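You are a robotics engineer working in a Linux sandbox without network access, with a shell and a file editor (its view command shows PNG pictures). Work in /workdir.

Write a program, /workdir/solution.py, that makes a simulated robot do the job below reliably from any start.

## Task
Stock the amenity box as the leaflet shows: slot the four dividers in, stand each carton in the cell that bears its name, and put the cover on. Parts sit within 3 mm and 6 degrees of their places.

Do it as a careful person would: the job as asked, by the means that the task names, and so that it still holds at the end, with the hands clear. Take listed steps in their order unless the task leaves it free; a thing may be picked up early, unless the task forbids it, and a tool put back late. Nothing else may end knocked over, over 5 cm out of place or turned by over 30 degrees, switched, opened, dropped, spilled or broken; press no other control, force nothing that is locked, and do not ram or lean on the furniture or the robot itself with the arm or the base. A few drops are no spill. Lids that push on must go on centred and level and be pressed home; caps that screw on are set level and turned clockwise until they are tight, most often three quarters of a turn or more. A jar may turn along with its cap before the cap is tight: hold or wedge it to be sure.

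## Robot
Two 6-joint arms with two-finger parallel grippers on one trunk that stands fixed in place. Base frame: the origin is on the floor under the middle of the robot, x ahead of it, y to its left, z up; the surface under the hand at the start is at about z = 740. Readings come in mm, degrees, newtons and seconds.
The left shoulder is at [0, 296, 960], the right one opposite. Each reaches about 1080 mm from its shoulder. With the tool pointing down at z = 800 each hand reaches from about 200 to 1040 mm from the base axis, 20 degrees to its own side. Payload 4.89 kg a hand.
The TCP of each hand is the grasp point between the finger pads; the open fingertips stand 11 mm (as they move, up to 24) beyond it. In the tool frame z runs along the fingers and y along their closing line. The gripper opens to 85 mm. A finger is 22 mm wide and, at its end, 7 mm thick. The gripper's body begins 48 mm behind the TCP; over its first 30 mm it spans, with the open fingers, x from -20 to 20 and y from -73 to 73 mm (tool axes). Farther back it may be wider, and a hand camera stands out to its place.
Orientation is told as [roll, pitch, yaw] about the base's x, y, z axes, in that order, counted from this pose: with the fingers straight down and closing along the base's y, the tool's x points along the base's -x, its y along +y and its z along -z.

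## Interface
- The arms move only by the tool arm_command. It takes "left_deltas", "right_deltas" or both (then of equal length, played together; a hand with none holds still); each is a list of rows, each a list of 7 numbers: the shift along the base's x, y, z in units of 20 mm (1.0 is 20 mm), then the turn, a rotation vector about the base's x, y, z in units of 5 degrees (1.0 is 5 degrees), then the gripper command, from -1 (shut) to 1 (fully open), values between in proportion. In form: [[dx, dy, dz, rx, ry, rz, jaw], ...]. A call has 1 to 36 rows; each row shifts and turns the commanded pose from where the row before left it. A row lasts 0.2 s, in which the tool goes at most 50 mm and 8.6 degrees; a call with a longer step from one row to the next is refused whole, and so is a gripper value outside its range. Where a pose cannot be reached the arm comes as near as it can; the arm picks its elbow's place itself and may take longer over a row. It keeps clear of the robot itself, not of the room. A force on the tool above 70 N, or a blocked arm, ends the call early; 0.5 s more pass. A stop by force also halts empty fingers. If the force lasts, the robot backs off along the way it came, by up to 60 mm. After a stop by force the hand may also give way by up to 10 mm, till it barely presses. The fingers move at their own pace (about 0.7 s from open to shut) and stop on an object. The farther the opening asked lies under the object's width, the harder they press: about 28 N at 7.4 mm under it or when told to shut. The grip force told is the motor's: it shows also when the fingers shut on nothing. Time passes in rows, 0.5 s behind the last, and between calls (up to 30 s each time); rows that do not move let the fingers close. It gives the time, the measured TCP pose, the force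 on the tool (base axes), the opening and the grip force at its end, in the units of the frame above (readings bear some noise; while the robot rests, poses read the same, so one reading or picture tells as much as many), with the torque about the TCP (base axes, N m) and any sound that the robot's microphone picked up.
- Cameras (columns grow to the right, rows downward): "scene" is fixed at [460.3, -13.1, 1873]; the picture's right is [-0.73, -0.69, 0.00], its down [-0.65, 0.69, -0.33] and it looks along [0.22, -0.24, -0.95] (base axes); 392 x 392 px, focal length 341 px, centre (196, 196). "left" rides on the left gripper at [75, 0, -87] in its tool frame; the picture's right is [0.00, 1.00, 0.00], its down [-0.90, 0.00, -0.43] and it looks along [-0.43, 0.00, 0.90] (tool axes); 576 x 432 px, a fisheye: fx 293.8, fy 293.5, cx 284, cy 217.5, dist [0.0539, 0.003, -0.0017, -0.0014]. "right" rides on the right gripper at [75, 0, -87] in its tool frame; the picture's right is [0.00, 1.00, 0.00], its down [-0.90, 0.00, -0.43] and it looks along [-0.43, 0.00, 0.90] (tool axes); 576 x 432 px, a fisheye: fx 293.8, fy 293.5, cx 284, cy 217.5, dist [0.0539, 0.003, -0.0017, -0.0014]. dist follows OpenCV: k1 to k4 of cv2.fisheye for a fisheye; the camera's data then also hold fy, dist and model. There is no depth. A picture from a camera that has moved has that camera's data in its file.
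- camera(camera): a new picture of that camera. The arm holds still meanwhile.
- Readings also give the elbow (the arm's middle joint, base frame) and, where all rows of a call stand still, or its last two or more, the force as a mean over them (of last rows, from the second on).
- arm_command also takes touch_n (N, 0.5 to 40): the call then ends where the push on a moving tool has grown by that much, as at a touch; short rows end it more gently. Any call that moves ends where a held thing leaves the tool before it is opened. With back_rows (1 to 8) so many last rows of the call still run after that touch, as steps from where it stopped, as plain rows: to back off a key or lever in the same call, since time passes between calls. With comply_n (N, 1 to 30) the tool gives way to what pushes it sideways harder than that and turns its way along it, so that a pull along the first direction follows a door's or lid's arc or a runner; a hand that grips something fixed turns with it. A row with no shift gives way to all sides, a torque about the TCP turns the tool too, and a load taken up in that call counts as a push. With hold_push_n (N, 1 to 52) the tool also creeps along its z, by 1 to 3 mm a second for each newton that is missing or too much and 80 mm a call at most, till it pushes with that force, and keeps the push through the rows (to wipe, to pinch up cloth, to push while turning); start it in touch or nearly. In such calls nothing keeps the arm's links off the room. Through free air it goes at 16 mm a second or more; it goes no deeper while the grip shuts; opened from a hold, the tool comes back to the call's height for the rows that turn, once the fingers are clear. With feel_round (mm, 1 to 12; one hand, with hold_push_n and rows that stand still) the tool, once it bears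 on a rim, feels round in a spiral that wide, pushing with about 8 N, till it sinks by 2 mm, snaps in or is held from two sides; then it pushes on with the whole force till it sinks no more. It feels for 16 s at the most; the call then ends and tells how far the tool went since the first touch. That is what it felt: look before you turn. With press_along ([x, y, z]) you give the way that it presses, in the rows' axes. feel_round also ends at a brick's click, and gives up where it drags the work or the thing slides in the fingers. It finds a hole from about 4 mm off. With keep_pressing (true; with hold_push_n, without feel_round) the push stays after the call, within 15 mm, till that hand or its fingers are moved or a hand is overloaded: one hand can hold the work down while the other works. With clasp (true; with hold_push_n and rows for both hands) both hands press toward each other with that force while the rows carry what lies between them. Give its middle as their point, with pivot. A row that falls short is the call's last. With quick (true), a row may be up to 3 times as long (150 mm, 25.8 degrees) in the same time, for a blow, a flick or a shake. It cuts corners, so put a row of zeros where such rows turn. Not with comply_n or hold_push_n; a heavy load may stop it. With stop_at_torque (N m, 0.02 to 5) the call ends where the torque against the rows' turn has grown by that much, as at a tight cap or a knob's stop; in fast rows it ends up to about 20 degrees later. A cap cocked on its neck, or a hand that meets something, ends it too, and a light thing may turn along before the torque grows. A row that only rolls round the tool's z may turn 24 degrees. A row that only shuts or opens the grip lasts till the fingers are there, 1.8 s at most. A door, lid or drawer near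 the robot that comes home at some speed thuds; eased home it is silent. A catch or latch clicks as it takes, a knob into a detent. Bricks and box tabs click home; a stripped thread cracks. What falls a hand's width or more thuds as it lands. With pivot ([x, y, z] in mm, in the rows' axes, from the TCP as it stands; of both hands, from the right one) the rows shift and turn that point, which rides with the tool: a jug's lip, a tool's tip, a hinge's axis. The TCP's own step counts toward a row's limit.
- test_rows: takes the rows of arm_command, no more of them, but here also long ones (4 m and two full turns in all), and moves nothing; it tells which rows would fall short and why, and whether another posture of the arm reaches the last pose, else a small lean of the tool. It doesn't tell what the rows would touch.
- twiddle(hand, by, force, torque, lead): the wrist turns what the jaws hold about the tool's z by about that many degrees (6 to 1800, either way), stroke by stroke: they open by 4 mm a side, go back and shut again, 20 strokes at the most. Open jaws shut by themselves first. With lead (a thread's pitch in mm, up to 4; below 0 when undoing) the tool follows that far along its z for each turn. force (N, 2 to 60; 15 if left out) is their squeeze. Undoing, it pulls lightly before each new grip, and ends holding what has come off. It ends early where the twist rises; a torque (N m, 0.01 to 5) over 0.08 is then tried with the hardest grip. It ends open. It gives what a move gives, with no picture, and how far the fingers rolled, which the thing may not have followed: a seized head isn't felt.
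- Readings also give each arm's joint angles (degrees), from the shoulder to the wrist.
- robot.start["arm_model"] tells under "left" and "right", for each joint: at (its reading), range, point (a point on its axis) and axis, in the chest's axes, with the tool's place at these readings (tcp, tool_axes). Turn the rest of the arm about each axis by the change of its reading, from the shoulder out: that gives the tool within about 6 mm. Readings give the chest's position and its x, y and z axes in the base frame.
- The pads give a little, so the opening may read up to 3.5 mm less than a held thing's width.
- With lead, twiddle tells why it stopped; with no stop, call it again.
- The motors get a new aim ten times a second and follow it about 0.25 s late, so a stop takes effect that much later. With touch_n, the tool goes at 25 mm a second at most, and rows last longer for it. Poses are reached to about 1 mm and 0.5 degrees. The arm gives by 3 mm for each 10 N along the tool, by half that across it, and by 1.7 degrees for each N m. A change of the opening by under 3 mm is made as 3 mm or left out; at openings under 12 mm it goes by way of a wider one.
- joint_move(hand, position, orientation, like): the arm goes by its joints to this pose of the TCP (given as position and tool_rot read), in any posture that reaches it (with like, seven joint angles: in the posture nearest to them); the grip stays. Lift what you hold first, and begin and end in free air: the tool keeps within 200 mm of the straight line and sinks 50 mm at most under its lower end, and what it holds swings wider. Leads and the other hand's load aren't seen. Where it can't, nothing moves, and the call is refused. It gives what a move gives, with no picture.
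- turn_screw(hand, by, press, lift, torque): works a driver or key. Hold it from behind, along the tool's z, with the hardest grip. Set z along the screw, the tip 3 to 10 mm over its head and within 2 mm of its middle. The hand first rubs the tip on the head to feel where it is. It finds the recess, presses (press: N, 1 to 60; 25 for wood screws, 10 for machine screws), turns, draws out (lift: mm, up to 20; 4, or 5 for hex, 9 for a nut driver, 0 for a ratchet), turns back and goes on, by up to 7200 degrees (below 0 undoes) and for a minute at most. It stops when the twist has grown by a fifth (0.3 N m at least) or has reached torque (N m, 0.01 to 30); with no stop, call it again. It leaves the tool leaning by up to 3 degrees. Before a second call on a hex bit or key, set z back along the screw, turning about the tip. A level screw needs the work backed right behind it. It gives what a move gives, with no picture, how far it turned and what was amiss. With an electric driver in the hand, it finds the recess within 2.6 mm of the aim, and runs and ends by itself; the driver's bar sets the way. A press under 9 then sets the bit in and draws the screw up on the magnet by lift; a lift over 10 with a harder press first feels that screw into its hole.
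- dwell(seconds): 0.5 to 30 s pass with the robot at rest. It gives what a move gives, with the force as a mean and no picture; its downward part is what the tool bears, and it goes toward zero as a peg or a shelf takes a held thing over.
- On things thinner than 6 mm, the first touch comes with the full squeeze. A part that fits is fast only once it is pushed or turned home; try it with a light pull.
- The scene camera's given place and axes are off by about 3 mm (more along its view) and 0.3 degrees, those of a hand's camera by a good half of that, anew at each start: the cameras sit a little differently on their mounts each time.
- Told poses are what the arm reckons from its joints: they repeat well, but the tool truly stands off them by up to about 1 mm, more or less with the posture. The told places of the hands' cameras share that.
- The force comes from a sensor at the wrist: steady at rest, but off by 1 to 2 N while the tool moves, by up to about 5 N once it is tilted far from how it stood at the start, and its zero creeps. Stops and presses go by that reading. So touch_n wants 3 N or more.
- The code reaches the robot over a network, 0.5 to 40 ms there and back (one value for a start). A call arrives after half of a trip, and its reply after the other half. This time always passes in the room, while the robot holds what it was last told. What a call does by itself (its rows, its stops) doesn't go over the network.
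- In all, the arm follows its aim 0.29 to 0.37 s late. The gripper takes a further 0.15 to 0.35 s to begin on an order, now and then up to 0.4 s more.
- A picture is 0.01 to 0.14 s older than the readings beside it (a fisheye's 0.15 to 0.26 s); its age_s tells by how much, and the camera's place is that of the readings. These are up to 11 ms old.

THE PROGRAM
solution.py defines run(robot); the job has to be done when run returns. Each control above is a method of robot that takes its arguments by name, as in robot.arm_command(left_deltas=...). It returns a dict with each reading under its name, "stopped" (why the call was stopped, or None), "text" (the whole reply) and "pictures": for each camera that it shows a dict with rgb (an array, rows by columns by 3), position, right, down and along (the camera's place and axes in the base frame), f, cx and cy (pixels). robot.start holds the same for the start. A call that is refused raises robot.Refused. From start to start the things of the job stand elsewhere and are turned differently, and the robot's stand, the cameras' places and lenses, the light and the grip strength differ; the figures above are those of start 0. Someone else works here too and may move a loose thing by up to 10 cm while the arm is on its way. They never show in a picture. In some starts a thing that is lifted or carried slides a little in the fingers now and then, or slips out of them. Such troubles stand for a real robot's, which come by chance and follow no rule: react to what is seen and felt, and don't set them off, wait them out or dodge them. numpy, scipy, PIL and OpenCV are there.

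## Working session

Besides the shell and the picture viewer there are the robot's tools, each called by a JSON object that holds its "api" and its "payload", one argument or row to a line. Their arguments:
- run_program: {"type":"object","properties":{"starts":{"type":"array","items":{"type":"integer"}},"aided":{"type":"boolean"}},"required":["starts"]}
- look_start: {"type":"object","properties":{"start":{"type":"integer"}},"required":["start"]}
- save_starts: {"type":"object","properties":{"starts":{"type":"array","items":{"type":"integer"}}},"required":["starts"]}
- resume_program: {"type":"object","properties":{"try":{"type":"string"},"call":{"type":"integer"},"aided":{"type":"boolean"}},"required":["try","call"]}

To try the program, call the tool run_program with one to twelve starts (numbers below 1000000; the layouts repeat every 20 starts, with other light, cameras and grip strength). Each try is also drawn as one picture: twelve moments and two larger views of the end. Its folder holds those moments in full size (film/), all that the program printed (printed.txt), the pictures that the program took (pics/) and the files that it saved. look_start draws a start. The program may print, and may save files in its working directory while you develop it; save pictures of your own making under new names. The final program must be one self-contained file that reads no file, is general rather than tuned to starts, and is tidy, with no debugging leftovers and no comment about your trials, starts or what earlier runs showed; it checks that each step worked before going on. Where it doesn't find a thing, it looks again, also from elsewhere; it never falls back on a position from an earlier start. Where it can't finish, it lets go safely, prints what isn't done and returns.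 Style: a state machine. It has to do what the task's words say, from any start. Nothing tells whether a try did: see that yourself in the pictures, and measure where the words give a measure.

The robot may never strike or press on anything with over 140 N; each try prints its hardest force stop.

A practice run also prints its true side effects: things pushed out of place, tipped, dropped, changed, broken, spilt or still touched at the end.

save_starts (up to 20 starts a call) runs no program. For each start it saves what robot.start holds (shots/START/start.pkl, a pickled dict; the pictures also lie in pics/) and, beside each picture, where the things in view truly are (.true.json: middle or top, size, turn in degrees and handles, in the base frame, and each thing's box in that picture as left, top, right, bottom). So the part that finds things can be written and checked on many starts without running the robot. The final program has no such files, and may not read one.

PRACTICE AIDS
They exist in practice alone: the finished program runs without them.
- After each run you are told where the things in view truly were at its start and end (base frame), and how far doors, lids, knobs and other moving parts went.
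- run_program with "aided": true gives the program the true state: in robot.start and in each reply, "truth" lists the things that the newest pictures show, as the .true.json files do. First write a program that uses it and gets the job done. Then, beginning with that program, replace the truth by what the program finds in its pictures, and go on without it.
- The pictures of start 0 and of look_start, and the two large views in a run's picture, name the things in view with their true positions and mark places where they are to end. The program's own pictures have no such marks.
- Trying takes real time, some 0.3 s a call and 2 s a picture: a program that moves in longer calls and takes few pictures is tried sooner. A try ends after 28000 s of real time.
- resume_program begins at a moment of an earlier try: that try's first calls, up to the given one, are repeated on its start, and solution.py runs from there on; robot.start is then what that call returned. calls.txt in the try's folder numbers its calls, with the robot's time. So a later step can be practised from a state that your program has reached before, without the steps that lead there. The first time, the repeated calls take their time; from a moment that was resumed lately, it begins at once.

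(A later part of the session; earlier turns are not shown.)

```bash
cd /workdir && ls && wc -l src/*.py && cat build.sh
```

```text
acc.py
build.sh
cam.py
core.py
data.py
dbg.py
drop.py
ed.py
ev.sh
fall.py
gm.py
jd.sh
lg.sh
mkdrop.sh
mont.py
off.py
only_div.py
pics
rec.sh
runs
shots
sm.sh
solution.py
src
src_v1
src_v2
src_v3
src_v4
src_v5
start0
summ.py
t1.py
t10.py
t11.py
t12.py
t13.py
t14.py
t15.py
t16.py
t17.py
t18.py
t19.py
t2.py
t20.py
t21.py
t22.py
t23.py
t24.py
t25.py
t26.py
t27.py
t28.py
t29.py
t3.py
t30.py
t30b.py
t31.py
t31b.py
t32.py
t33.py
t34.py
t35.py
t36.py
t37.py
t38.py
t39.py
t4.py
t40.sh
t41.py
t42.py
t43.py
t44.py
t45.py
t46.py
t47.py
t48.py
t49.py
t5.py
t50.py
t51.py
t52.py
t53.py
t6.py
t7.py
t8.py
t9.py
t_seek.py
tight.py
v
x1.py
x2.py
x3.py
x4.py
x5.py
x6.py
xlib.py
  222 src/a_kit.py
  211 src/b_shapes.py
  372 src/c_see.py
  116 src/d_arm.py
  291 src/e_plan.py
  608 src/f_job.py
  106 src/z_dev.py
 1926 total
cat src/[a-m]_*.py > core.py
if [ "$1" = final ]; then cp core.py solution.py; elif [ "$1" = dev ]; then cat core.py src/z_dev.py $2 > solution.py; fi
```

```bash
cd /workdir && cat src/f_job.py
```

```text
# ---------------------------------------------------------------- the job

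WORK_AREA = ((280.0, 1120.0), (-720.0, 720.0))
LEAFLET_AREA = ((600.0, 1100.0), (-400.0, 400.0))
RESTING = (3.0, 3.0, 0.7, 0.15, 0.15, 3.0)
SHIFTS = ((0, 0), (0, 9), (0, -9), (9, 0), (-9, 0))
SEARCH_LOOKS = ((0.0, 0.0), (-60.0, 90.0), (-60.0, -90.0), (80.0, 0.0))
SLOT_AIMS = (0.0, 0.0, 0.9, -0.9)
MAX_TRIES = 10
MAX_REFUSALS = 3

# two rounds of looks at the whole table, and the share of its edges a thing must show in each
ROUNDS = (
    ({"left": (pose(450, 250, 1080), pose(680, 200, 1100, pitch=-15)),
      "right": (pose(450, -350, 1080), pose(700, -350, 1090, pitch=-15))}, 0.7),
    ({"left": (pose(560, 420, 1040), pose(560, 40, 1060)),
      "right": (pose(560, -140, 1060), pose(420, -560, 1020), pose(720, -540, 1030, pitch=-15))},
     0.5))


class Scene:
    """The things of the job, and the ways to find them in pictures."""

    def __init__(self):
        self.leaflet = Thing("leaflet", leaflet_shape())
        self.box = Thing("box", box_shape())
        self.stand = Thing("stand", stand_shape())
        names = ("first long", "second long", "first short", "second short")
        seats = (pose(0.0, GROOVE_Y, FLOOR), pose(0.0, -GROOVE_Y, FLOOR),
                 pose(-GROOVE_X, 0.0, FLOOR, 90.0), pose(GROOVE_X, 0.0, FLOOR, 90.0))
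        self.dividers = [Divider(f"{name} divider", size, Place(self.box, seat),
                                 Place(self.stand, pose(0.0, y, STAND_SEAT)))
                         for name, seat, (y, size) in zip(names, seats, STAND_SLOTS)]
        self.cartons = [Carton(self.box, *cell) for cell in CELLS]
        self.cover = Cover(self.box)
        self.parts = [*self.dividers, *self.cartons, self.cover]

    def others(self, *left_out):
        """Shapes and poses of the known things; a seated divider counts as part of the box."""
        loose = [divider for divider in self.dividers if not divider.seated]
        things = [self.leaflet, self.box, self.stand, *loose, *self.cartons, self.cover]
        return [(thing.shape, thing.pose) for thing in things
                if thing.known and thing not in left_out]

    def sketch_of(self, thing):
        if thing in self.parts:
            return thing.shape.sketch
        sketch, parts = ((box_sketch, self.cartons) if thing is self.box
                         else (stand_sketch, self.dividers))
        return sketch([number for number, part in enumerate(parts) if part.carrier is thing])

    def within_box(self, points, margin):
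        """Whether any of the points lies over the box's base, widened by a margin."""
        return self.box.known and (np.abs(transform(inverse(self.box.pose), points))[:, :2]
                                   < np.divide(BASE_SIZE[:2], 2) + margin).all(1).any()

    def over_box(self, part, margin=1.0):
        return part.known and self.within_box(
            transform(part.pose, part_balls(part.shape)[:, :3]), margin)

    def grounded(self, where):
        """A part's pose on the table or, within the box, on its floor."""
        return at_height(where, TABLE_Z + FLOOR * self.within_box([where[:3, 3]], -WALL))

    def stocked(self):
        return all(carton.seated for carton in self.cartons)

    def doubt_cartons(self):
        """The cartons in the box may have been hit: they are to be checked again."""
        for carton in self.cartons:
            if carton.seated:
                carton.seated, carton.doubted = False, True

    def judge(self, part):
        """Note whether a part is in its place; a divider there becomes part of the box's look."""
        ready = part is not self.cover or self.stocked()
        part.seated, part.doubted = ready and part.in_place(), False
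        if part.seated:
            part.put(part.pose, self.box)
        self.box.shape = box_shape([(divider.shape.size, divider.seat.local)
                                    for divider in self.dividers if divider.seated])

    def fit(self, thing, views, guess, shifts=((0.0, 0.0),)):
        """Fit a resting thing near a guess; what it carries goes along and hides its edges."""
        before = thing.local, thing.carrier
        thing.put(guess)
        fit = fit_nearby(views, thing.shape, guess, RESTING, self.others(thing), shifts)
        thing.local, thing.carrier = before
        turn = difference(fit.pose, guess)[5]
        fit.pose = pose(*fit.pose[:2, 3], 0.0, turn) @ pose(*-guess[:2, 3]) @ guess
        return fit

    def confirm(self, thing, views, least=0.6):
        """Find a thing about where it is thought to be; if it has not moved, part of it will do."""
        fit = self.fit(thing, views, thing.pose)
        if thing in self.dividers:
            found = fit.sound(least)
        elif not (found := fit.sound(0.85) and distance_of(fit.pose, thing.pose) < 2.0):
            fit = self.fit(thing, views, thing.pose, SHIFTS)
            found = fit.sound(least, 1.2)
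        if found:
            thing.put(fit.pose, thing.carrier)
        return found

    def locate(self, thing, view):
        """Find a thing where it was or, if it is the box or the stand, nearby."""
        if self.confirm(thing, [view]):
            return True
        return thing not in self.parts and self.discover(
            thing, [view], around(thing.pose, 130.0), 0.6)

    def is_label(self, thing, fit):
        """A match within the box is a label, unless the carton was lifted and all views agree."""
        return (thing in self.cartons and self.within_box([fit.pose[:3, 3]], 0.0)
                and not (thing.home.known and fit.sound(0.6)))

    def discover(self, thing, views, area, least):
        """Search an area for a thing that stands on the table, away from the other things."""
        if thing in self.dividers:
            return False
        plan = Plan(views, self.others(thing, *self.dividers, *self.cartons))
        twins = [other for other in self.cartons if other is not thing and other.known
                 and (other.shape.size == thing.shape.size).all()]
        taken = [twin.pose @ pose(x=x) for twin in twins
                 for x in np.linspace(-0.5, 0.5, 7) * twin.shape.size[0]]
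        barred = [(spot[:2, 3], 20.0) for spot in taken]
        yaws = np.arange(0.0, 180.0 if thing in self.parts else 360.0, 5.0)
        best, merit = None, 0.0
        for _ in range(10):
            score, where = plan.seek(self.sketch_of(thing), area, yaws, barred)
            if score < 0.4 or merit > 0.85 + 0.3 * score:
                break
            barred.append((where[:2, 3], 45.0))
            where = self.grounded(where) if thing in self.parts else where
            joint = self.fit(thing, views, where, SHIFTS)
            where = joint.pose
            if self.is_label(thing, joint) or any(distance_of(where, at) < 18.0 for at in taken):
                continue
            for fit in (self.fit(thing, [view], where) for view in views):
                if fit.sound(least, 1.2) and fit.support + 0.3 * score > merit:
                    best, merit = where, fit.support + 0.3 * score
        if best is not None:
            thing.put(best)
        return best is not None

    def find_fallen(self, part, views, area):
        """Search an area for a part in any posture, also in its seat and where it came from."""
        shape, outline, others = part.shape, part_balls(part.shape), self.others(part)
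        plan = Plan(views, [(other, at) for other, at in others if other.colour == shape.colour])
        places = [place for place in (part.seat, part.home) if place.known]

        def rated(guess):
            fit = fit_fallen(views, shape, guess, others)
            slotted = any((place.offset(fit.pose) < (40, 2.5, 25, 3, 20)).all() for place in places)
            if fit.sound(0.6) and (slotted or clearance(outline, [fit.pose], others) > -3.0):
                novelty = plan.novelty(shape, fit.pose)
                return fit.merit * fit.support ** 2 * novelty * (novelty > 0.3), fit.pose
            return 0.0, guess

        guesses = [*(place.pose for place in places), *fallen_guesses(plan, shape, area)]
        merit, best = max(map(rated, guesses), key=lambda entry: entry[0])
        if merit < 20.0:
            return False
        guesses = [best @ pose(x=shift) for shift in (0.0, -12.0, 12.0, -24.0, 24.0)]
        merit, best = max([(merit, best), *map(rated, guesses)], key=lambda entry: entry[0])
        part.put(right_way_up(views, shape, best))
        for place in places:
            if (place.offset(part.pose) < (40.0, 6.0, 2.5, 4.0, 4.0)).all():
                part.put(levelled(part.pose, place.pose[2, 3]), place.carrier)
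        return True

    def find(self, thing, views, area, least):
        """Search an area for a thing; a part that is not plainly upright may have fallen over."""
        if thing not in self.parts:
            return self.discover(thing, views, area, least)
        self.confirm(self.box, views)
        found = self.discover(thing, views, area, least)
        if not (found and self.fit(thing, views, thing.pose).sound(0.7)):
            found = self.find_fallen(thing, views, area) or found
        if found:
            self.judge(thing)
        return found

    def measure_held(self, grasp, view):
        """Fit the held part in a picture; it may have slid or swung between the pads."""
        part = grasp.part
        play = np.maximum(part.play, (0.0, 0.0, 0.0, abs(grasp.lean) / 4, 0.0, 0.0))
        grip = pose(*transform(grasp.hand, (0.0, 0.0, 5.0 - tip_reach(grasp.width))))
        pads = view.hand @ inverse(grasp.hand) @ grip

        def rated(shift):
            guess = pads @ shift @ inverse(grip)
            fit = fit_edges([view], part.shape, guess, play, reaches=(6, 4, 2, 2))
            slide, swing = np.abs(step_of(inverse(pads) @ fit.pose @ grip))[[0, 4]]
            doubt = np.interp(slide, (1.5, 5.0, 25.0), (0.0, 9.0, 12.0)) + 1.5 * swing
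            return fit.balance - doubt, fit

        shifts = [pose(x=slide) for slide in np.arange(-21.0, 21.1, 3.0)]
        shifts += [pose(pitch=swing * play[4]) for swing in (-2.0, 2.0)]
        _, fit = max(map(rated, shifts), key=lambda entry: entry[0])
        if fit.sound(0.55):
            part.local = inverse(view.hand) @ fit.pose
        return fit.sound(0.55)


class State(enum.Enum):
    SURVEY = enum.auto()
    CHOOSE = enum.auto()
    SEARCH = enum.auto()
    APPROACH = enum.auto()
    NUDGE = enum.auto()
    GRASP = enum.auto()
    HAND_OVER = enum.auto()
    CARRY = enum.auto()
    REGRIP = enum.auto()
    SLOT = enum.auto()
    INSERT = enum.auto()
    RELEASE = enum.auto()
    CHECK = enum.auto()
    SET_DOWN = enum.auto()
    DROPPED = enum.auto()
    FINISH = enum.auto()
    DONE = enum.auto()


class Job:
    """The state machine: each state has a method that does its step and names the next state."""

    def __init__(self, robot):
        self.robot, self.scene = robot, Scene()
        self.left, self.right = Arm(robot, "left"), Arm(robot, "right")
        self.arm = self.left        # the arm whose turn it is
        self.part = None            # the part that is being put in
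        self.grasp = None           # the way it is taken
        self.back = None            # where it can be set down
        self.wanted = None          # the thing to search for
        self.askew = False          # whether a divider has to be gripped anew
        self.misses = 0             # failed attempts with the present grasp
        self.inspected = False      # whether the full box has been looked over

    def run(self):
        state, refusals = State.SURVEY, 0
        while state is not State.DONE:
            try:
                state = getattr(self, f"on_{state.name.lower()}")()
            except self.robot.Refused as refusal:
                print(f"The robot refused a call: {refusal}")
                refusals += 1
                state = self.after_refusal(refusals)
        missing = [part.name for part in self.scene.parts if not part.seated]
        print("Not done: " + ", ".join(missing) if missing else "The box is stocked and covered.")

    def after_refusal(self, count):
        for arm in (self.left, self.right):
            arm.aim = arm.pose
        if count > MAX_REFUSALS + 2:
            return State.DONE
        if self.part is not None and self.part.carrier is self.arm:
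            return State.SET_DOWN
        return State.FINISH if count > MAX_REFUSALS else State.CHOOSE

    # ------------------------------------------------------------ moving and looking

    def other(self, arm):
        return self.right if arm is self.left else self.left

    def arms_for(self, where):
        return [self.left, self.right] if where[1, 3] > 60.0 else [self.right, self.left]

    def obstacles(self, arm, *left_out):
        other = self.other(arm)
        return [*self.scene.others(*left_out), (gripper_shape(other.width), other.pose)]

    def travel(self, arm, goal, rest=3):
        """Go to a pose clear of everything, with what the hand holds."""
        balls = gripper_balls(max(arm.width, arm.opening))
        load = [part for part in self.scene.parts if part.carrier is arm]
        for part in load:
            balls = np.r_[balls, part_balls(part.shape, part.local, sag=0.1)]
        if arm.move(*plan_route(arm.aim, goal, balls, self.obstacles(arm, *load)), rest=rest):
            arm.rise(15.0, stride=8.0, rest=rest)

    def take_turn(self, arm):
        """Clear the way for one arm."""
        other = self.other(arm)
        if distance_of(other.parking(), other.pose) > 20.0:
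            self.travel(other, other.parking(), rest=0)
        self.arm = arm

    def hand_at(self, seat):
        """The hand's pose that brings the held part to a pose in the box."""
        return self.scene.box.pose @ seat @ pose(yaw=self.grasp.way.turn) @ inverse(self.part.local)

    def overview(self, outlooks):
        """Pictures of the whole table, from both hands."""
        views = []
        for arm in (self.left, self.right):
            self.take_turn(arm)
            arm.opening = FULL_OPENING
            own = []
            for spot in outlooks[arm.side]:
                self.travel(arm, spot)
                own.append(arm.look())
            arm.calibrate(own)
            views += own
        return views

    def look_down_on(self, where):
        """A picture of a spot from well above it, or from as near to there as is clear."""
        arm = self.arm
        arm.opening = FULL_OPENING
        spot = pose(max(where[0, 3] - 10.0, 340.0), where[1, 3], TABLE_Z + 200.0)
        for _ in range(20):
            gap = clearance(gripper_balls(FULL_OPENING), [spot], self.obstacles(arm))
            if arm.overreach(spot) < 0.0 and gap > 20.0:
                break
            spot = pose(x=-15.0) @ spot
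        self.travel(arm, spot)
        return arm.look()

    # ------------------------------------------------------------ states

    def on_survey(self):
        """Find the leaflet, the box, the stand with its dividers, the cover and the cartons."""
        scene, views = self.scene, []
        for outlooks, least in ROUNDS:
            views += self.overview(outlooks)
            score, where = Plan(views).seek(scene.leaflet.shape.sketch, LEAFLET_AREA,
                                            np.arange(-40.0, 41.0, 4.0))
            if score > 0.4:
                scene.leaflet.put(where)
            if all([thing.known or scene.discover(thing, views, WORK_AREA, least)
                    for thing in (scene.box, scene.stand, scene.cover, *scene.cartons)]):
                break
        return State.CHOOSE

    def on_choose(self):
        """Go on in the leaflet's order, once no part lies astray on the box."""
        scene = self.scene
        if scene.stocked() and not self.inspected:
            self.inspected = True
            scene.doubt_cartons()
        if self.part is None or self.part.seated or not scene.over_box(self.part):
            self.part = next((part for part in scene.parts if not part.seated), None)
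        if self.part is not None and self.part.doubted:
            return State.CHECK
        if self.part is None or self.part.tries >= MAX_TRIES:
            return State.FINISH
        self.part.tries += 1
        self.wanted = next((thing for thing in (scene.box, self.part.carrier or self.part)
                            if not thing.known), None)
        return State.APPROACH if self.wanted is None else State.SEARCH

    def on_search(self):
        """Look for a missing thing from around its last place, then all over the table."""
        scene, thing = self.scene, self.wanted
        if thing.known:
            last = thing.pose
            self.take_turn(self.arms_for(last)[0])
            views = [self.look_down_on(pose(*offset) @ last) for offset in SEARCH_LOOKS]
            if scene.find(thing, views, around(last, 150.0), 0.75):
                return State.CHOOSE
        views = []
        for outlooks, least in ROUNDS:
            views += self.overview(outlooks)
            if scene.find(thing, views, WORK_AREA, least):
                return State.CHOOSE
        return State.FINISH

    def on_approach(self):
        """Come down over the part in two stages, looking at each, as it may have been moved."""
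        scene, part = self.scene, self.part
        self.wanted = scene.stand if part.carrier is scene.stand else part
        for gap in (35.0, 8.0):
            before = part.pose
            grasp = self.grasp = plan_grasp(self.arms_for(before), part, scene.others(part))
            if grasp is None:
                return State.NUDGE
            self.take_turn(grasp.way.arm)
            self.arm.opening = grasp.opening
            self.travel(self.arm, backed(grasp.taking(), grasp.way.bite + gap))
            if not scene.locate(self.wanted, self.arm.look()):
                return State.SEARCH
            if distance_of(part.pose, before) > 12.0:
                return State.CHOOSE
        return State.GRASP

    def on_nudge(self):
        """Draw a part that leaves the fingers no room into the open, with the fingertips on it."""
        part = self.part
        stroke = plan_nudge(self.arms_for(part.pose), part, self.scene.others(part))
        if stroke is not None:
            arm, hand, shift = stroke
            self.take_turn(arm)
            arm.opening = 0.0
            self.travel(arm, raised(hand, 20.0))
            if arm.feel(raised(hand, -4.0), force=3.0):
                arm.move(arm.aim, rest=4, hold_push_n=5.0)
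                arm.move(shift @ arm.aim, stride=3.0, hold_push_n=5.0)
                part.put(shift @ part.pose)
            arm.rise(30.0, stride=8.0)
        self.wanted = part if stroke else self.wanted
        return State.SEARCH

    def on_grasp(self):
        """Take the part and lift it; beside a thin one, the fingertips feel for the ground."""
        scene, arm, part, grasp = self.scene, self.arm, self.part, self.grasp
        goal, found = grasp.taking(), Place(part.carrier, part.local)
        if part is not scene.cover and scene.over_box(part):
            scene.doubt_cartons()
        arm.move(backed(goal, grasp.way.bite + 8.0))
        touched = arm.feel(backed(goal, -5.0 if grasp.thin else 0.0), force=6.0)
        if grasp.thin:
            arm.back_off(1.6 if touched else 0.0)
            grasp.hand = grasp.hand @ pose(z=min(0.0, arm.pose[2, 3] - goal[2, 3]))
        if arm.pose[2, 3] > goal[2, 3] + 3.5 or not grasp.shut():
            arm.back_off(30.0)
            self.wanted = part
            return State.SEARCH
        home = part.spare_place()
        self.back = found if grasp.face else home
        self.wanted, self.askew, self.misses = None, found.carrier is not scene.stand, 0
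        arm.rise(max(30.0, TABLE_Z + part.hover - found.pose[2, 3]), stride=8.0)
        if not grasp.holds():
            return State.DROPPED
        if part.on_end or (part is scene.cover and not scene.stocked()):
            return State.SET_DOWN
        return State.HAND_OVER if grasp.face else State.CARRY

    def on_hand_over(self):
        """Pass a part that is held by its side to the other hand, which takes it by its top."""
        scene, part, giver, taker = self.scene, self.part, self.arm, self.other(self.arm)
        giver.move(giver.aim, rest=2)
        scene.measure_held(self.grasp, giver.look())
        side = np.sign(part.local[1, 2])
        yaw = 0.0 if side * giver.sign < 0 else -165.0 * giver.sign
        spot = pose(scene.box.pose[0, 3] - 170.0, scene.box.pose[1, 3], TABLE_Z + 140.0, yaw)
        half = self.grasp.lean / 2
        self.travel(giver, spot @ pose(roll=45.0 * side - half) @ pose(pitch=self.grasp.way.pitch)
                    @ pose(roll=2 * half))
        if not self.grasp.holds():
            return State.DROPPED
        grasp = plan_grasp([taker], part, self.obstacles(taker, part), faces=(0.0,))
        if grasp is None:
            return State.SET_DOWN
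        goal, taker.opening = grasp.taking(), grasp.opening
        self.travel(taker, goal @ pose(z=50.0))
        taker.move(goal @ pose(z=20.0), stride=8.0)
        if not taker.feel(goal) and grasp.shut():
            giver.set_opening(self.grasp.opening)
            self.arm, self.grasp, self.back = taker, grasp, part.home
        free = self.other(self.arm)
        free.move(free.aim @ pose(z=60.0), stride=8.0)
        self.take_turn(self.arm)
        return State.CARRY if self.arm is taker else State.SET_DOWN

    def on_carry(self):
        """Bring the part over its seat, and measure it and the box in one picture."""
        scene, arm, part = self.scene, self.arm, self.part
        for _ in range(3):
            before = scene.box.pose
            self.travel(arm, slid(self.hand_at(at_height(part.show, part.hover)), part.lead))
            if not self.grasp.holds():
                return State.DROPPED
            view = arm.look()
            measured = scene.measure_held(self.grasp, view)
            if not scene.locate(scene.box, view):
                self.wanted = scene.box
                return State.SET_DOWN
            if distance_of(scene.box.pose, before) < 8.0:
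                break
        if part not in scene.dividers:
            return State.INSERT if measured else State.SET_DOWN
        self.misses += not measured and not self.askew
        return State.SLOT if measured and not self.askew else State.REGRIP

    def on_regrip(self):
        """Stand a divider on a wall of the box and grip it anew, so it lies level in the hand."""
        arm, part, grasp = self.arm, self.part, self.grasp
        if self.misses >= len(SLOT_AIMS):
            return State.SET_DOWN
        part.local = inverse(grasp.hand) @ pose(x=(grasp.hand @ part.local)[0, 3])
        goal = min((self.hand_at(wall) for wall in part.walls), key=arm.overreach)
        arm.move(raised(goal, 35.0))
        arm.move(raised(goal, 1.0), stride=3.0)
        if arm.feel(raised(goal, -4.0), force=4.0) and grasp.holds():
            arm.set_opening(grasp.width + 5.0)
            arm.move(at_height(arm.aim, goal[2, 3]))
            arm.set_opening(grasp.squeeze)
        arm.rise(part.hover - RIM, stride=8.0)
        self.askew = False
        return State.CARRY if grasp.holds() else State.DROPPED

    def on_slot(self):
        """Lead a divider in: one end first, pushed home in its groove, then the other end."""
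        arm, part = self.arm, self.part
        aim = part.seat.local @ pose(y=SLOT_AIMS[self.misses])
        goal, seat = self.hand_at(aim), self.scene.box.pose @ aim
        length = part.shape.size[0]
        end = seat @ pose(yaw=0.0 if seat[:3, 0] @ goal[:3, 0] > 0 else 180.0) @ pose(x=-length / 2)

        def tipped(depth, tilt, shift, swing=0.0):
            return end @ pose(shift, 0.0, RIM - FLOOR - depth, swing, -tilt) @ inverse(end) @ goal

        above = tipped(RIM + 6.0 - part.hover, part.tilt, 1.5)
        arm.move(above)
        arm.trim(above, part.slack)
        blocked = arm.feel(at_height(arm.aim, tipped(6.0, part.tilt, 1.5)[2, 3]), force=12.0)
        if not blocked:
            free = arm.torque
            arm.move(tipped(6.0, part.tilt, -0.7), stride=2.0)
            for number, aside in enumerate((0.0, 2.5, -2.5, 5.0, -5.0)):
                shift, swing = -1.5 - 0.4 * number, np.degrees(aside / length)
                arm.move(tipped(6.0, 0.0, shift, swing), stride=2.0, rest=2)
                blocked = np.linalg.norm(arm.torque - free) > 0.3
                if not blocked:
                    arm.move(tipped(9.0, 0.0, shift + 1.0, swing), stride=2.0)
                    arm.feel(at_height(arm.aim, goal[2, 3] - 7.0), force=16.0, stride=1.5)
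                    break
        if not self.grasp.holds():
            return State.DROPPED
        if arm.pose[2, 3] < goal[2, 3] + part.drop:
            return State.RELEASE
        arm.move(at_height(arm.aim, above[2, 3] + 10.0), stride=6.0)
        self.misses += 1
        return State.REGRIP if self.grasp.holds() else State.DROPPED

    def on_insert(self):
        """Lower a carton into its cell, or the cover onto the box, until it stands."""
        arm, part = self.arm, self.part
        goal = self.hand_at(part.target.local)
        above = raised(goal, part.hover - FLOOR - 4.0)
        arm.move(above)
        arm.trim(above, part.slack)
        arm.feel(at_height(arm.aim, goal[2, 3] - 6.0), force=5.0, stride=1.5)
        if not self.grasp.holds():
            return State.DROPPED
        if arm.pose[2, 3] < goal[2, 3] + part.drop:
            return State.RELEASE
        arm.move(at_height(arm.aim, above[2, 3] + 4.0), stride=6.0)
        self.scene.doubt_cartons()
        self.misses += 1
        return State.CARRY if self.misses < 2 else State.SET_DOWN

    def on_release(self):
        box, arm, part = self.scene.box, self.arm, self.part
        arm.set_opening(self.grasp.loose)
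        part.put(part.target.pose, box)
        part.placings += 1
        arm.rise(40.0, stride=6.0, rest=3)
        part.watch = arm, Place(box, inverse(box.pose) @ arm.aim)
        return State.CHECK

    def on_check(self):
        """See whether the part stands in its place; if it is off, it is taken again."""
        scene, part = self.scene, self.part
        self.wanted = part
        if part.watch is None:
            return State.SEARCH
        arm, spot = part.watch
        if part.doubted:
            self.take_turn(arm)
            arm.opening = FULL_OPENING
            self.travel(arm, spot.pose)
        view = arm.look()
        if part is not scene.cover:
            scene.confirm(scene.box, [view])
        if not scene.confirm(part, [view], least=0.45):
            return State.SEARCH
        scene.judge(part)
        if part in scene.cartons and not part.seated and part.placings > 1:
            part.aim_off()
        return State.CHOOSE

    def on_set_down(self):
        """Put the held part back where it came from, and let go."""
        arm, part, back = self.arm, self.part, self.back
        hand = min((back.pose @ pose(yaw=turn) @ inverse(part.local) for turn in (0.0, 180.0)),
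                   key=lambda hand: abs(yaw_of(hand)) + 2.0 * tilt_of(hand))
        self.travel(arm, raised(hand, part.hover), rest=0)
        if self.grasp.holds():
            arm.feel(at_height(arm.aim, hand[2, 3] - 6.0))
        if not self.grasp.holds():
            return State.DROPPED
        arm.set_opening(self.grasp.opening)
        part.put(part.pose, back.carrier)
        arm.back_off(40.0)
        self.part = None
        return State.CHOOSE if self.wanted is None else State.SEARCH

    def on_dropped(self):
        """The part has left the fingers, and has to be found again."""
        scene, part = self.scene, self.part
        part.put(levelled(part.pose, TABLE_Z))
        if scene.over_box(part, margin=25.0):
            scene.doubt_cartons()
        self.arm.rise(40.0, stride=8.0)
        self.wanted = part
        return State.SEARCH

    def on_finish(self):
        for arm in (self.arm, self.other(self.arm)):
            self.travel(arm, arm.parking(), rest=0)
        return State.DONE


def run(robot):
    Job(robot).run()
```

```bash
cd /workdir && cat src/e_plan.py && cat src/d_arm.py
```

```text
# ---------------------------------------------------------------- things and plans

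class Place:
    """A pose (None while unknown) that follows what carries it."""

    def __init__(self, carrier=None, local=None):
        self.carrier, self.local = carrier, local

    @property
    def known(self):
        return self.local is not None and getattr(self.carrier, "known", True)

    @property
    def pose(self):
        return self.local if self.carrier is None else self.carrier.pose @ self.local

    def put(self, where, carrier=None):
        self.carrier = carrier
        self.local = where if carrier is None else inverse(carrier.pose) @ where

    def offset(self, where):
        """How far a part at a pose is from here: along, across, up, in yaw and in tilt."""
        local = inverse(self.pose) @ where
        return np.abs([*local[:3, 3], wrap(yaw_of(local), 180.0), tilt_of(local)])


class Thing(Place):
    """A thing on the table."""

    def __init__(self, name, shape):
        super().__init__()
        self.name, self.shape = name, shape


class Part(Thing):
    """A thing that goes into the box, and the way it is handled."""

    offsets = (0.0,)        # places to grip from its top, along the hand's x from its middle
    side_offsets = ()       # places to grip it where it lies on its side
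    pitches = (0.0, 8.0, -8.0, 16.0, -16.0, 24.0, -24.0, 32.0, -32.0)
    leans = (0.0,)          # rolls of the hand against it, for more reach
    bites = (10.0, 6.0)     # how far the fingertips reach below its top
    margins = (7.0, 2.5)    # gap at each finger on the way down
    pinch = FULL_OPENING    # how far under its width the fingers are sent
    hover = RIM + 20.0      # height of its underside over the table while it is carried
    drop = 2.5              # it is let go once it is this near to its seat
    lead = 0.0              # shift along the hand's x that shows it and the box best
    play = None             # how far it may be off in the hand, along and about x, y, z
    slack = None            # how closely the hand is lined up over the seat: x, y, yaw
    tolerance = (2.6, 3.0)  # how far from its seat it may be seen, along and across

    def __init__(self, name, shape, seat):
        super().__init__(name, shape)
        self.seat = seat            # where it belongs
        self.target = seat          # where it is put
        self.show = seat.local      # over where in the box it is measured
        self.home = Place()         # where it stood at first
        self.watch = None           # the arm that checked it, and from where
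        self.seated = self.doubted = False
        self.tries = self.placings = 0

    def spare_place(self):
        """Where it can be set down: its home, which is the table below it until one is noted."""
        if not self.home.known:
            self.home.put(levelled(self.pose, TABLE_Z))
        return self.home

    @property
    def on_end(self):
        """Whether it stands on its end: then it is taken aslant and set upright at its home."""
        return abs(self.pose[2, 0]) > 0.7

    def in_place(self):
        """Whether it is at its seat; each time it has been set right, a little more will do."""
        offset = self.seat.offset(self.pose)
        share = np.linalg.norm(offset[:2] / self.tolerance)
        return (share < np.interp(self.placings, (1, 4), (0.8, 1.0))
                and (offset[2:] < (2.5, 4.0, 4.0)).all())


class Divider(Part):
    hover = RIM + 30.0
    play = (6.0, 0.7, 1.0, 0.1, 0.2, 0.5)
    tolerance = (52.0, 3.5)

    def __init__(self, name, size, seat, home):
        super().__init__(name, divider_shape(size), seat)
        self.home, self.carrier, self.local = home, home.carrier, home.local
        self.show = seat.local.copy()
        self.slack = (0.6, 0.3, 34.0 / size[0])
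        middles = np.subtract(WALL_OUTER, WALL + RIM_CHAMFER) / 2
        if size == LONG_DIVIDER:
            self.offsets, self.side_offsets = (-70.0,), (0.0, 25.0, -25.0, 115.0, -115.0)
            self.lead, self.tilt = -22.0, 3.5
            self.show[1, 3] = 0.0
            self.walls = [pose(0.0, side * middles[1], RIM) for side in (-1, 1)]
        else:
            self.side_offsets = (-42.0, 42.0)
            self.lead, self.tilt = -33.0, 6.0
            self.show[0, 3] *= 0.65
            self.walls = [pose(side * middles[0], 0.0, RIM, 90.0) for side in (-1, 1)]


class Carton(Part):
    leans = (0.0, 6.0, -6.0, 12.0, -12.0, 18.0, -18.0)
    pinch = 4.0
    drop = 6.0
    play = (6.0, 1.0, 2.0, 0.3, 3.0, 1.0)
    slack = (0.5, 0.6, 1.0)

    def __init__(self, box, name, colour, column, row):
        size = SHORT_CARTON if column else LONG_CARTON
        seat = Place(box, pose(column * END_COLUMN, row * ROW_PITCH, FLOOR))
        super().__init__(f"{name} carton", carton_shape(size, colour), seat)
        self.target = Place(box, pose(y=row * FINGER_ROOM) @ seat.local)
        step = 8.0 if column else 20.0
        self.offsets = (0.0, step, -step, 2 * step, -2 * step)
        self.side_offsets = (-19.0, 19.0) if column else (-25.0, 25.0, -45.0, 45.0)

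    def aim_off(self):
        """Let the next placing make up for part of the present miss."""
        miss = (inverse(self.seat.pose) @ self.pose)[:2, 3]
        self.target.local = self.target.local @ pose(*np.clip(-0.5 * miss, -1.2, 1.2))


class Cover(Part):
    pitches = (0.0,)
    bites = (16.0,)
    margins = (10.0,)
    hover = RIM + 24.0
    lead = 35.0
    play = (4.0, 0.5, 3.0, 0.2, 2.0, 3.0)
    slack = (0.6, 0.3, 0.1)

    def __init__(self, box):
        super().__init__("cover", cover_shape(), Place(box, pose(z=FLOOR, yaw=90.0)))


Way = collections.namedtuple("Way", "arm offset pitch lean bite margin flip turn")


class Grasp:
    """A way to take a part, by its top (face 0) or by one of its sides (face -90 or 90).

    At a thin part the fingertips are set level. The pads keep a part at the lean it is taken with.
    """

    def __init__(self, part, face, way):
        self.part, self.face, self.way = part, face, way
        held = part.shape.blocks[-1]
        _, width, thickness = np.ptp(held, axis=0)[[0, 2, 1] if face else [0, 1, 2]]
        depth = min(way.bite, thickness - 1.0) - 7.0 * abs(np.sin(np.radians(way.pitch)))
        tips = (pose(*held.mean(0), roll=face) @ pose(yaw=way.flip)
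                @ pose(way.offset, 0.0, thickness / 2 - depth, pitch=way.pitch))
        self.thin = thickness < way.bite
        self.lean = -angles_of(part.pose @ tips)[2] if self.thin else way.lean
        self.width = np.abs(pose(roll=self.lean)[1, 1:3]) @ (width, depth)
        self.opening = self.width + 2 * way.margin
        self.squeeze = max(0.0, self.width - part.pinch)
        self.loose = max(12.0, self.width + 3.2)
        self.hand = tips @ pose(roll=self.lean) @ pose(z=tip_reach(self.width))

    def taking(self):
        """The hand's pose for gripping the part where it is now."""
        return self.part.pose @ self.hand

    def holds(self):
        arm = self.way.arm
        return arm.grip > 3.0 and arm.width > max(2.0, self.squeeze + 1.0)

    def shut(self):
        """Shut the fingers; tells whether they have the part, and opens them if not."""
        arm = self.way.arm
        arm.set_opening(self.squeeze)
        if self.holds() and abs(arm.width - self.width) < 3.5:
            self.part.carrier, self.part.local = arm, inverse(self.hand)
            return True
        arm.set_opening(self.opening)
        return False


def part_balls(shape, held=np.eye(4), sag=0.0):
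    """Points (as balls) along the level edges of a part, which may sag where it is held."""
    low, high = shape.blocks[0]
    xs, ys = (np.linspace(low[k], high[k], int((high[k] - low[k]) / 15) + 2) for k in (0, 1))
    outline = lattice(xs, ys[[0, -1]]) + lattice(xs[[0, -1]], ys)
    points = transform(held, [(x, y, z) for x, y in outline for z in (low[2], high[2])])
    points[:, 2] -= sag * np.abs(points[:, 0])
    return np.c_[points, np.zeros(len(points))]


def clearance(balls, hands, obstacles):
    """The least gap between balls that ride on the hand, at these poses, and the obstacles."""
    centres = np.concatenate([transform(hand, balls[:, :3]) for hand in hands])
    radii = np.tile(balls[:, 3], len(hands))
    least = (centres[:, 2] - radii).min() - TABLE_Z
    for shape, where in obstacles:
        local = transform(inverse(where), centres)
        for low, high in shape.blocks:
            outside = np.maximum(low - local, local - high)
            gaps = np.linalg.norm(np.maximum(outside, 0), axis=1) + np.minimum(outside.max(1), 0)
            least = min(least, (gaps - radii).min())
    return float(least)


def ways_to_take(arms, part, faces):
    """All ways to take a part, with their effort, the easiest first."""
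    ways, pitches = [], END_PITCHES if part.on_end else part.pitches
    for face in faces:
        offsets = part.side_offsets if face else part.offsets
        for way in itertools.starmap(Way, itertools.product(
                arms, offsets, pitches, part.leans, part.bites, part.margins,
                (0.0, 180.0), (0.0,) if face else (0.0, 180.0))):
            effort = (0.3 * abs(face) + 12.0 * arms.index(way.arm) + abs(way.pitch)
                      + 1.5 * abs(way.lean) + 0.25 * (abs(way.offset) - abs(offsets[0]))
                      + 2.0 * (part.bites[0] - way.bite + part.margins[0] - way.margin))
            if way.bite - part.shape.size[1] / 2 * abs(np.tan(np.radians(way.lean))) > LEAST_BITE:
                ways.append((effort, face, way))
    return sorted(ways, key=lambda entry: entry[0])


def plan_grasp(arms, part, obstacles, faces=(0.0, 90.0, -90.0)):
    """The best grasp that is clear and in reach both where the part is and at its seat."""
    faces = [face for face in faces if tilt_of(part.pose @ pose(roll=face)) < MAX_TILT]
    faces, goal = ([0.0], part.spare_place()) if part.on_end else (faces, part.target)
    best, least = None, np.inf
    for cost, face, way in ways_to_take(arms, part, faces):
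        if cost >= least:
            break
        grasp = Grasp(part, face, way)
        taking = grasp.taking()
        hands = [taking] if face else [taking, goal.pose @ pose(yaw=way.turn) @ grasp.hand]
        yaws = np.array([yaw_of(hand) for hand in hands])
        cost += 0.03 * np.abs(yaws).sum() + 0.01 * np.ptp(yaws) + 0.2 * tilt_of(taking)
        if (cost >= least or np.abs(yaws).max() > MAX_YAW or tilt_of(taking) > MAX_TILT
                or max(way.arm.overreach(raised(hand, 45.0)) for hand in hands) > 0):
            continue
        path = [backed(taking, distance) for distance in (3.0 * grasp.thin, 15.0, 40.0)]
        gap = clearance(gripper_balls(grasp.opening), path, obstacles)
        cost += 5.0 * max(0.0, (2.5 if grasp.thin else 4.0) - gap)
        if gap > 0.0 and cost < least and (
                face or clearance(gripper_balls(grasp.width), hands[1:], obstacles) > 0.3):
            best, least = grasp, cost
    return best


def plan_nudge(arms, part, obstacles):
    """An arm, its pose on a part and a shift that brings the part to where it can be taken."""
    start, outline = part.pose, part_balls(part.shape)
    face = min((0.0, 90.0, -90.0), key=lambda face: tilt_of(start @ pose(roll=face)))
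    touching = min(0.0, clearance(outline, [start], obstacles))
    trial = copy.copy(part)
    for along, across in NUDGES:
        trial.put(slid(start, along, across))
        shift = trial.pose @ inverse(start)
        path = between(start, trial.pose, 5.0, 5.0)
        if (across and not face) or clearance(outline, path, obstacles) < touching - 1.5:
            continue
        for arm, pitch, flip in itertools.product(arms, (0.0, 16.0, -16.0), (0.0, 180.0)):
            hand = Grasp(part, face, Way(arm, 0.0, pitch, 0.0, 0.0, 0.0, flip, 0.0)).taking()
            ends = [hand, shift @ hand]
            if (abs(yaw_of(hand)) < MAX_YAW and max(map(arm.overreach, ends)) < -10.0
                    and clearance(gripper_balls(0.0), ends, obstacles) > 1.0):
                if plan_grasp(arms, trial, obstacles) is not None:
                    return arm, hand, shift
                break
    return None


def plan_route(start, goal, balls, obstacles):
    """Poses that lead to the goal: straight if that is clear, else over or round the obstacles."""
    ends = [clearance(balls, [end], obstacles) for end in (start, goal)]
    best, widest = None, -np.inf
    for rise, detour in ROUTES:
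        route = [goal]
        if rise is not None:
            z = max(start[2, 3], goal[2, 3]) + rise
            route = [at_height(start, z), at_height(goal, z), goal]
            if detour:
                legs = between(route[0], route[1], 5.0, 2.0)
                route.insert(1, pose(x=-detour) @ legs[len(legs) // 2])
        level = [start, goal] if rise is None else route[:-1]
        path = [step for leg in zip(level, level[1:]) for step in between(*leg, 12.0, 4.0)]
        gap = clearance(balls, [level[0], *path], obstacles)
        if gap >= (min(12.0, *ends) - 0.5 if rise is None else 10.0):
            return route
        if gap > widest:
            best, widest = route, gap
    return best


# ---------------------------------------------------------------- the arms

class Arm:
    """One arm with its gripper and its camera."""

    def __init__(self, robot, side):
        self.robot, self.side = robot, side
        self.sign = 1.0 if side == "left" else -1.0
        self.shoulder = (np.array(robot.start["chest position"], float)
                         + robot.start["arm_model"][side]["point"][0])
        self.opening = FULL_OPENING
        self.mount = np.zeros(3)
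        self.grey = None
        self._read(robot.start)
        self.aim = self.pose

    def _read(self, reply):
        self.pose = pose(*reply[f"{self.side}_position"], *reply[f"{self.side}_tool_rot"][::-1])
        self.force = np.array(reply[f"{self.side}_wrist_force"])
        self.torque = np.array(reply[f"{self.side}_ft_torque"])
        self.width = reply[f"{self.side}_width"]
        self.grip = reply[f"{self.side}_gripper_force"]

    def _play(self, steps, **options):
        """Send steps as rows; gives the reason for a stop, or None."""
        jaw = float(np.clip(2 * self.opening / FULL_OPENING - 1, -1, 1))
        rows = [[*(step / ROW_UNITS).tolist(), jaw] for step in steps]
        for first in range(0, len(rows), MAX_ROWS):
            deltas = {f"{self.side}_deltas": rows[first:first + MAX_ROWS]}
            reply = self.robot.arm_command(**deltas, **options)
            self._read(reply)
            if reply["stopped"]:
                return reply["stopped"]
        return None

    def move(self, *goals, stride=30.0, rest=0, **options):
        """Go through the poses. Rows shift the commanded pose, so that one is kept track of."""
        path = [self.aim]
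        for goal in goals:
            path += between(path[-1], goal, stride, turn=0.21 * stride)
        steps = [difference(after, before) for before, after in zip(path, path[1:])]
        stopped = self._play(steps + [np.zeros(6)] * rest, **options)
        self.aim = path[-1]
        if stopped:
            line = steps[-1][:3] / (np.linalg.norm(steps[-1][:3]) + 1e-9)
            self.aim = pose(*(line * (line @ difference(self.pose, self.aim)[:3]))) @ self.aim
        miss = difference(self.pose, self.aim)
        if np.linalg.norm(miss[:3]) > 2.5 or np.linalg.norm(miss[3:]) > 1.5:
            self.aim = self.pose
        else:
            self.aim = pose(*(0.15 * miss[:3])) @ self.aim
        return stopped

    def rise(self, height, **options):
        return self.move(raised(self.aim, height), **options)

    def back_off(self, distance, **options):
        return self.move(backed(self.aim, distance), stride=8.0, **options)

    def feel(self, goal, force=5.0, stride=2.0):
        """Go slowly to the goal, or until the hand touches something."""
        return self.move(goal, stride=stride, touch_n=force)

    def set_opening(self, opening):
        self.opening = opening
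        self._play([np.zeros(6)] * 4)

    def trim(self, goal, slack):
        """Step aside and back until the hand is at the goal, within a slack in x, y and yaw."""
        for attempt in range(6):
            if abs(yaw_of(goal) - yaw_of(self.pose)) < slack[2] * (1.0 + 0.1 * attempt):
                break
            self.move(goal @ pose(yaw=(0.8 + 0.13 * attempt) * (-1) ** attempt), goal)
        for attempt in range(6):
            miss = difference(self.pose, goal)[:3]
            shares = (miss @ levelled(goal, 0.0)[:3, :2]) / slack[:2]
            if np.linalg.norm(shares) < 1.0 + 0.1 * attempt:
                break
            self.aim = pose(*(0.2 * miss)) @ self.aim
            self.move(slid(goal, 1.8 * np.cos(1.75 * attempt), 1.8 * np.sin(1.75 * attempt)), goal)

    def look(self):
        picture = self.robot.camera(camera=self.side)["pictures"][self.side]
        view = View(picture, self.pose, self.width, self.grey, self.mount)
        self.grey = view.grey
        return view

    def calibrate(self, views):
        """Find how the camera sits on its mount from where it shows the open fingertips."""
        fits = []
        for view in views:
            free, view.free = view.free, np.ones_like(view.free)
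            fit = fit_edges([view], fingertips_shape(), view.hand, (4, 4, 4, 0.01, 0.01, 0.01),
                            reaches=(12, 8, 4, 2, 2))
            fits.append((fit.support, (inverse(view.hand) @ fit.pose)[:3, 3]))
            view.free = free
        support, offset = max(fits, key=lambda entry: entry[0])
        if support > 0.8:
            self.mount = self.mount - offset
            for view in views:
                view.eye = transform(view.hand, CAMERA_PLACE + self.mount)

    def overreach(self, hand):
        """By how much the arm is too short for a pose (below zero where it reaches)."""
        wrist = transform(hand, (0, 0, WRIST_HEIGHT)) - self.shoulder
        radius = max(np.hypot(*wrist[:2]), WRIST_ASIDE + 1.0)
        heading = np.arctan2(wrist[1], wrist[0]) + self.sign * np.arcsin(WRIST_ASIDE / radius)
        across = np.array([-np.sin(heading), np.cos(heading), 0.0])
        ahead = np.cross(across, hand[:3, 2])
        end = wrist - WRIST_AHEAD * ahead / np.linalg.norm(ahead)
        return float(np.linalg.norm(end - (end @ across) * across)) - ARM_LENGTH

    def parking(self):
        return pose(420.0, self.sign * 500.0, TABLE_Z + 280.0)
```

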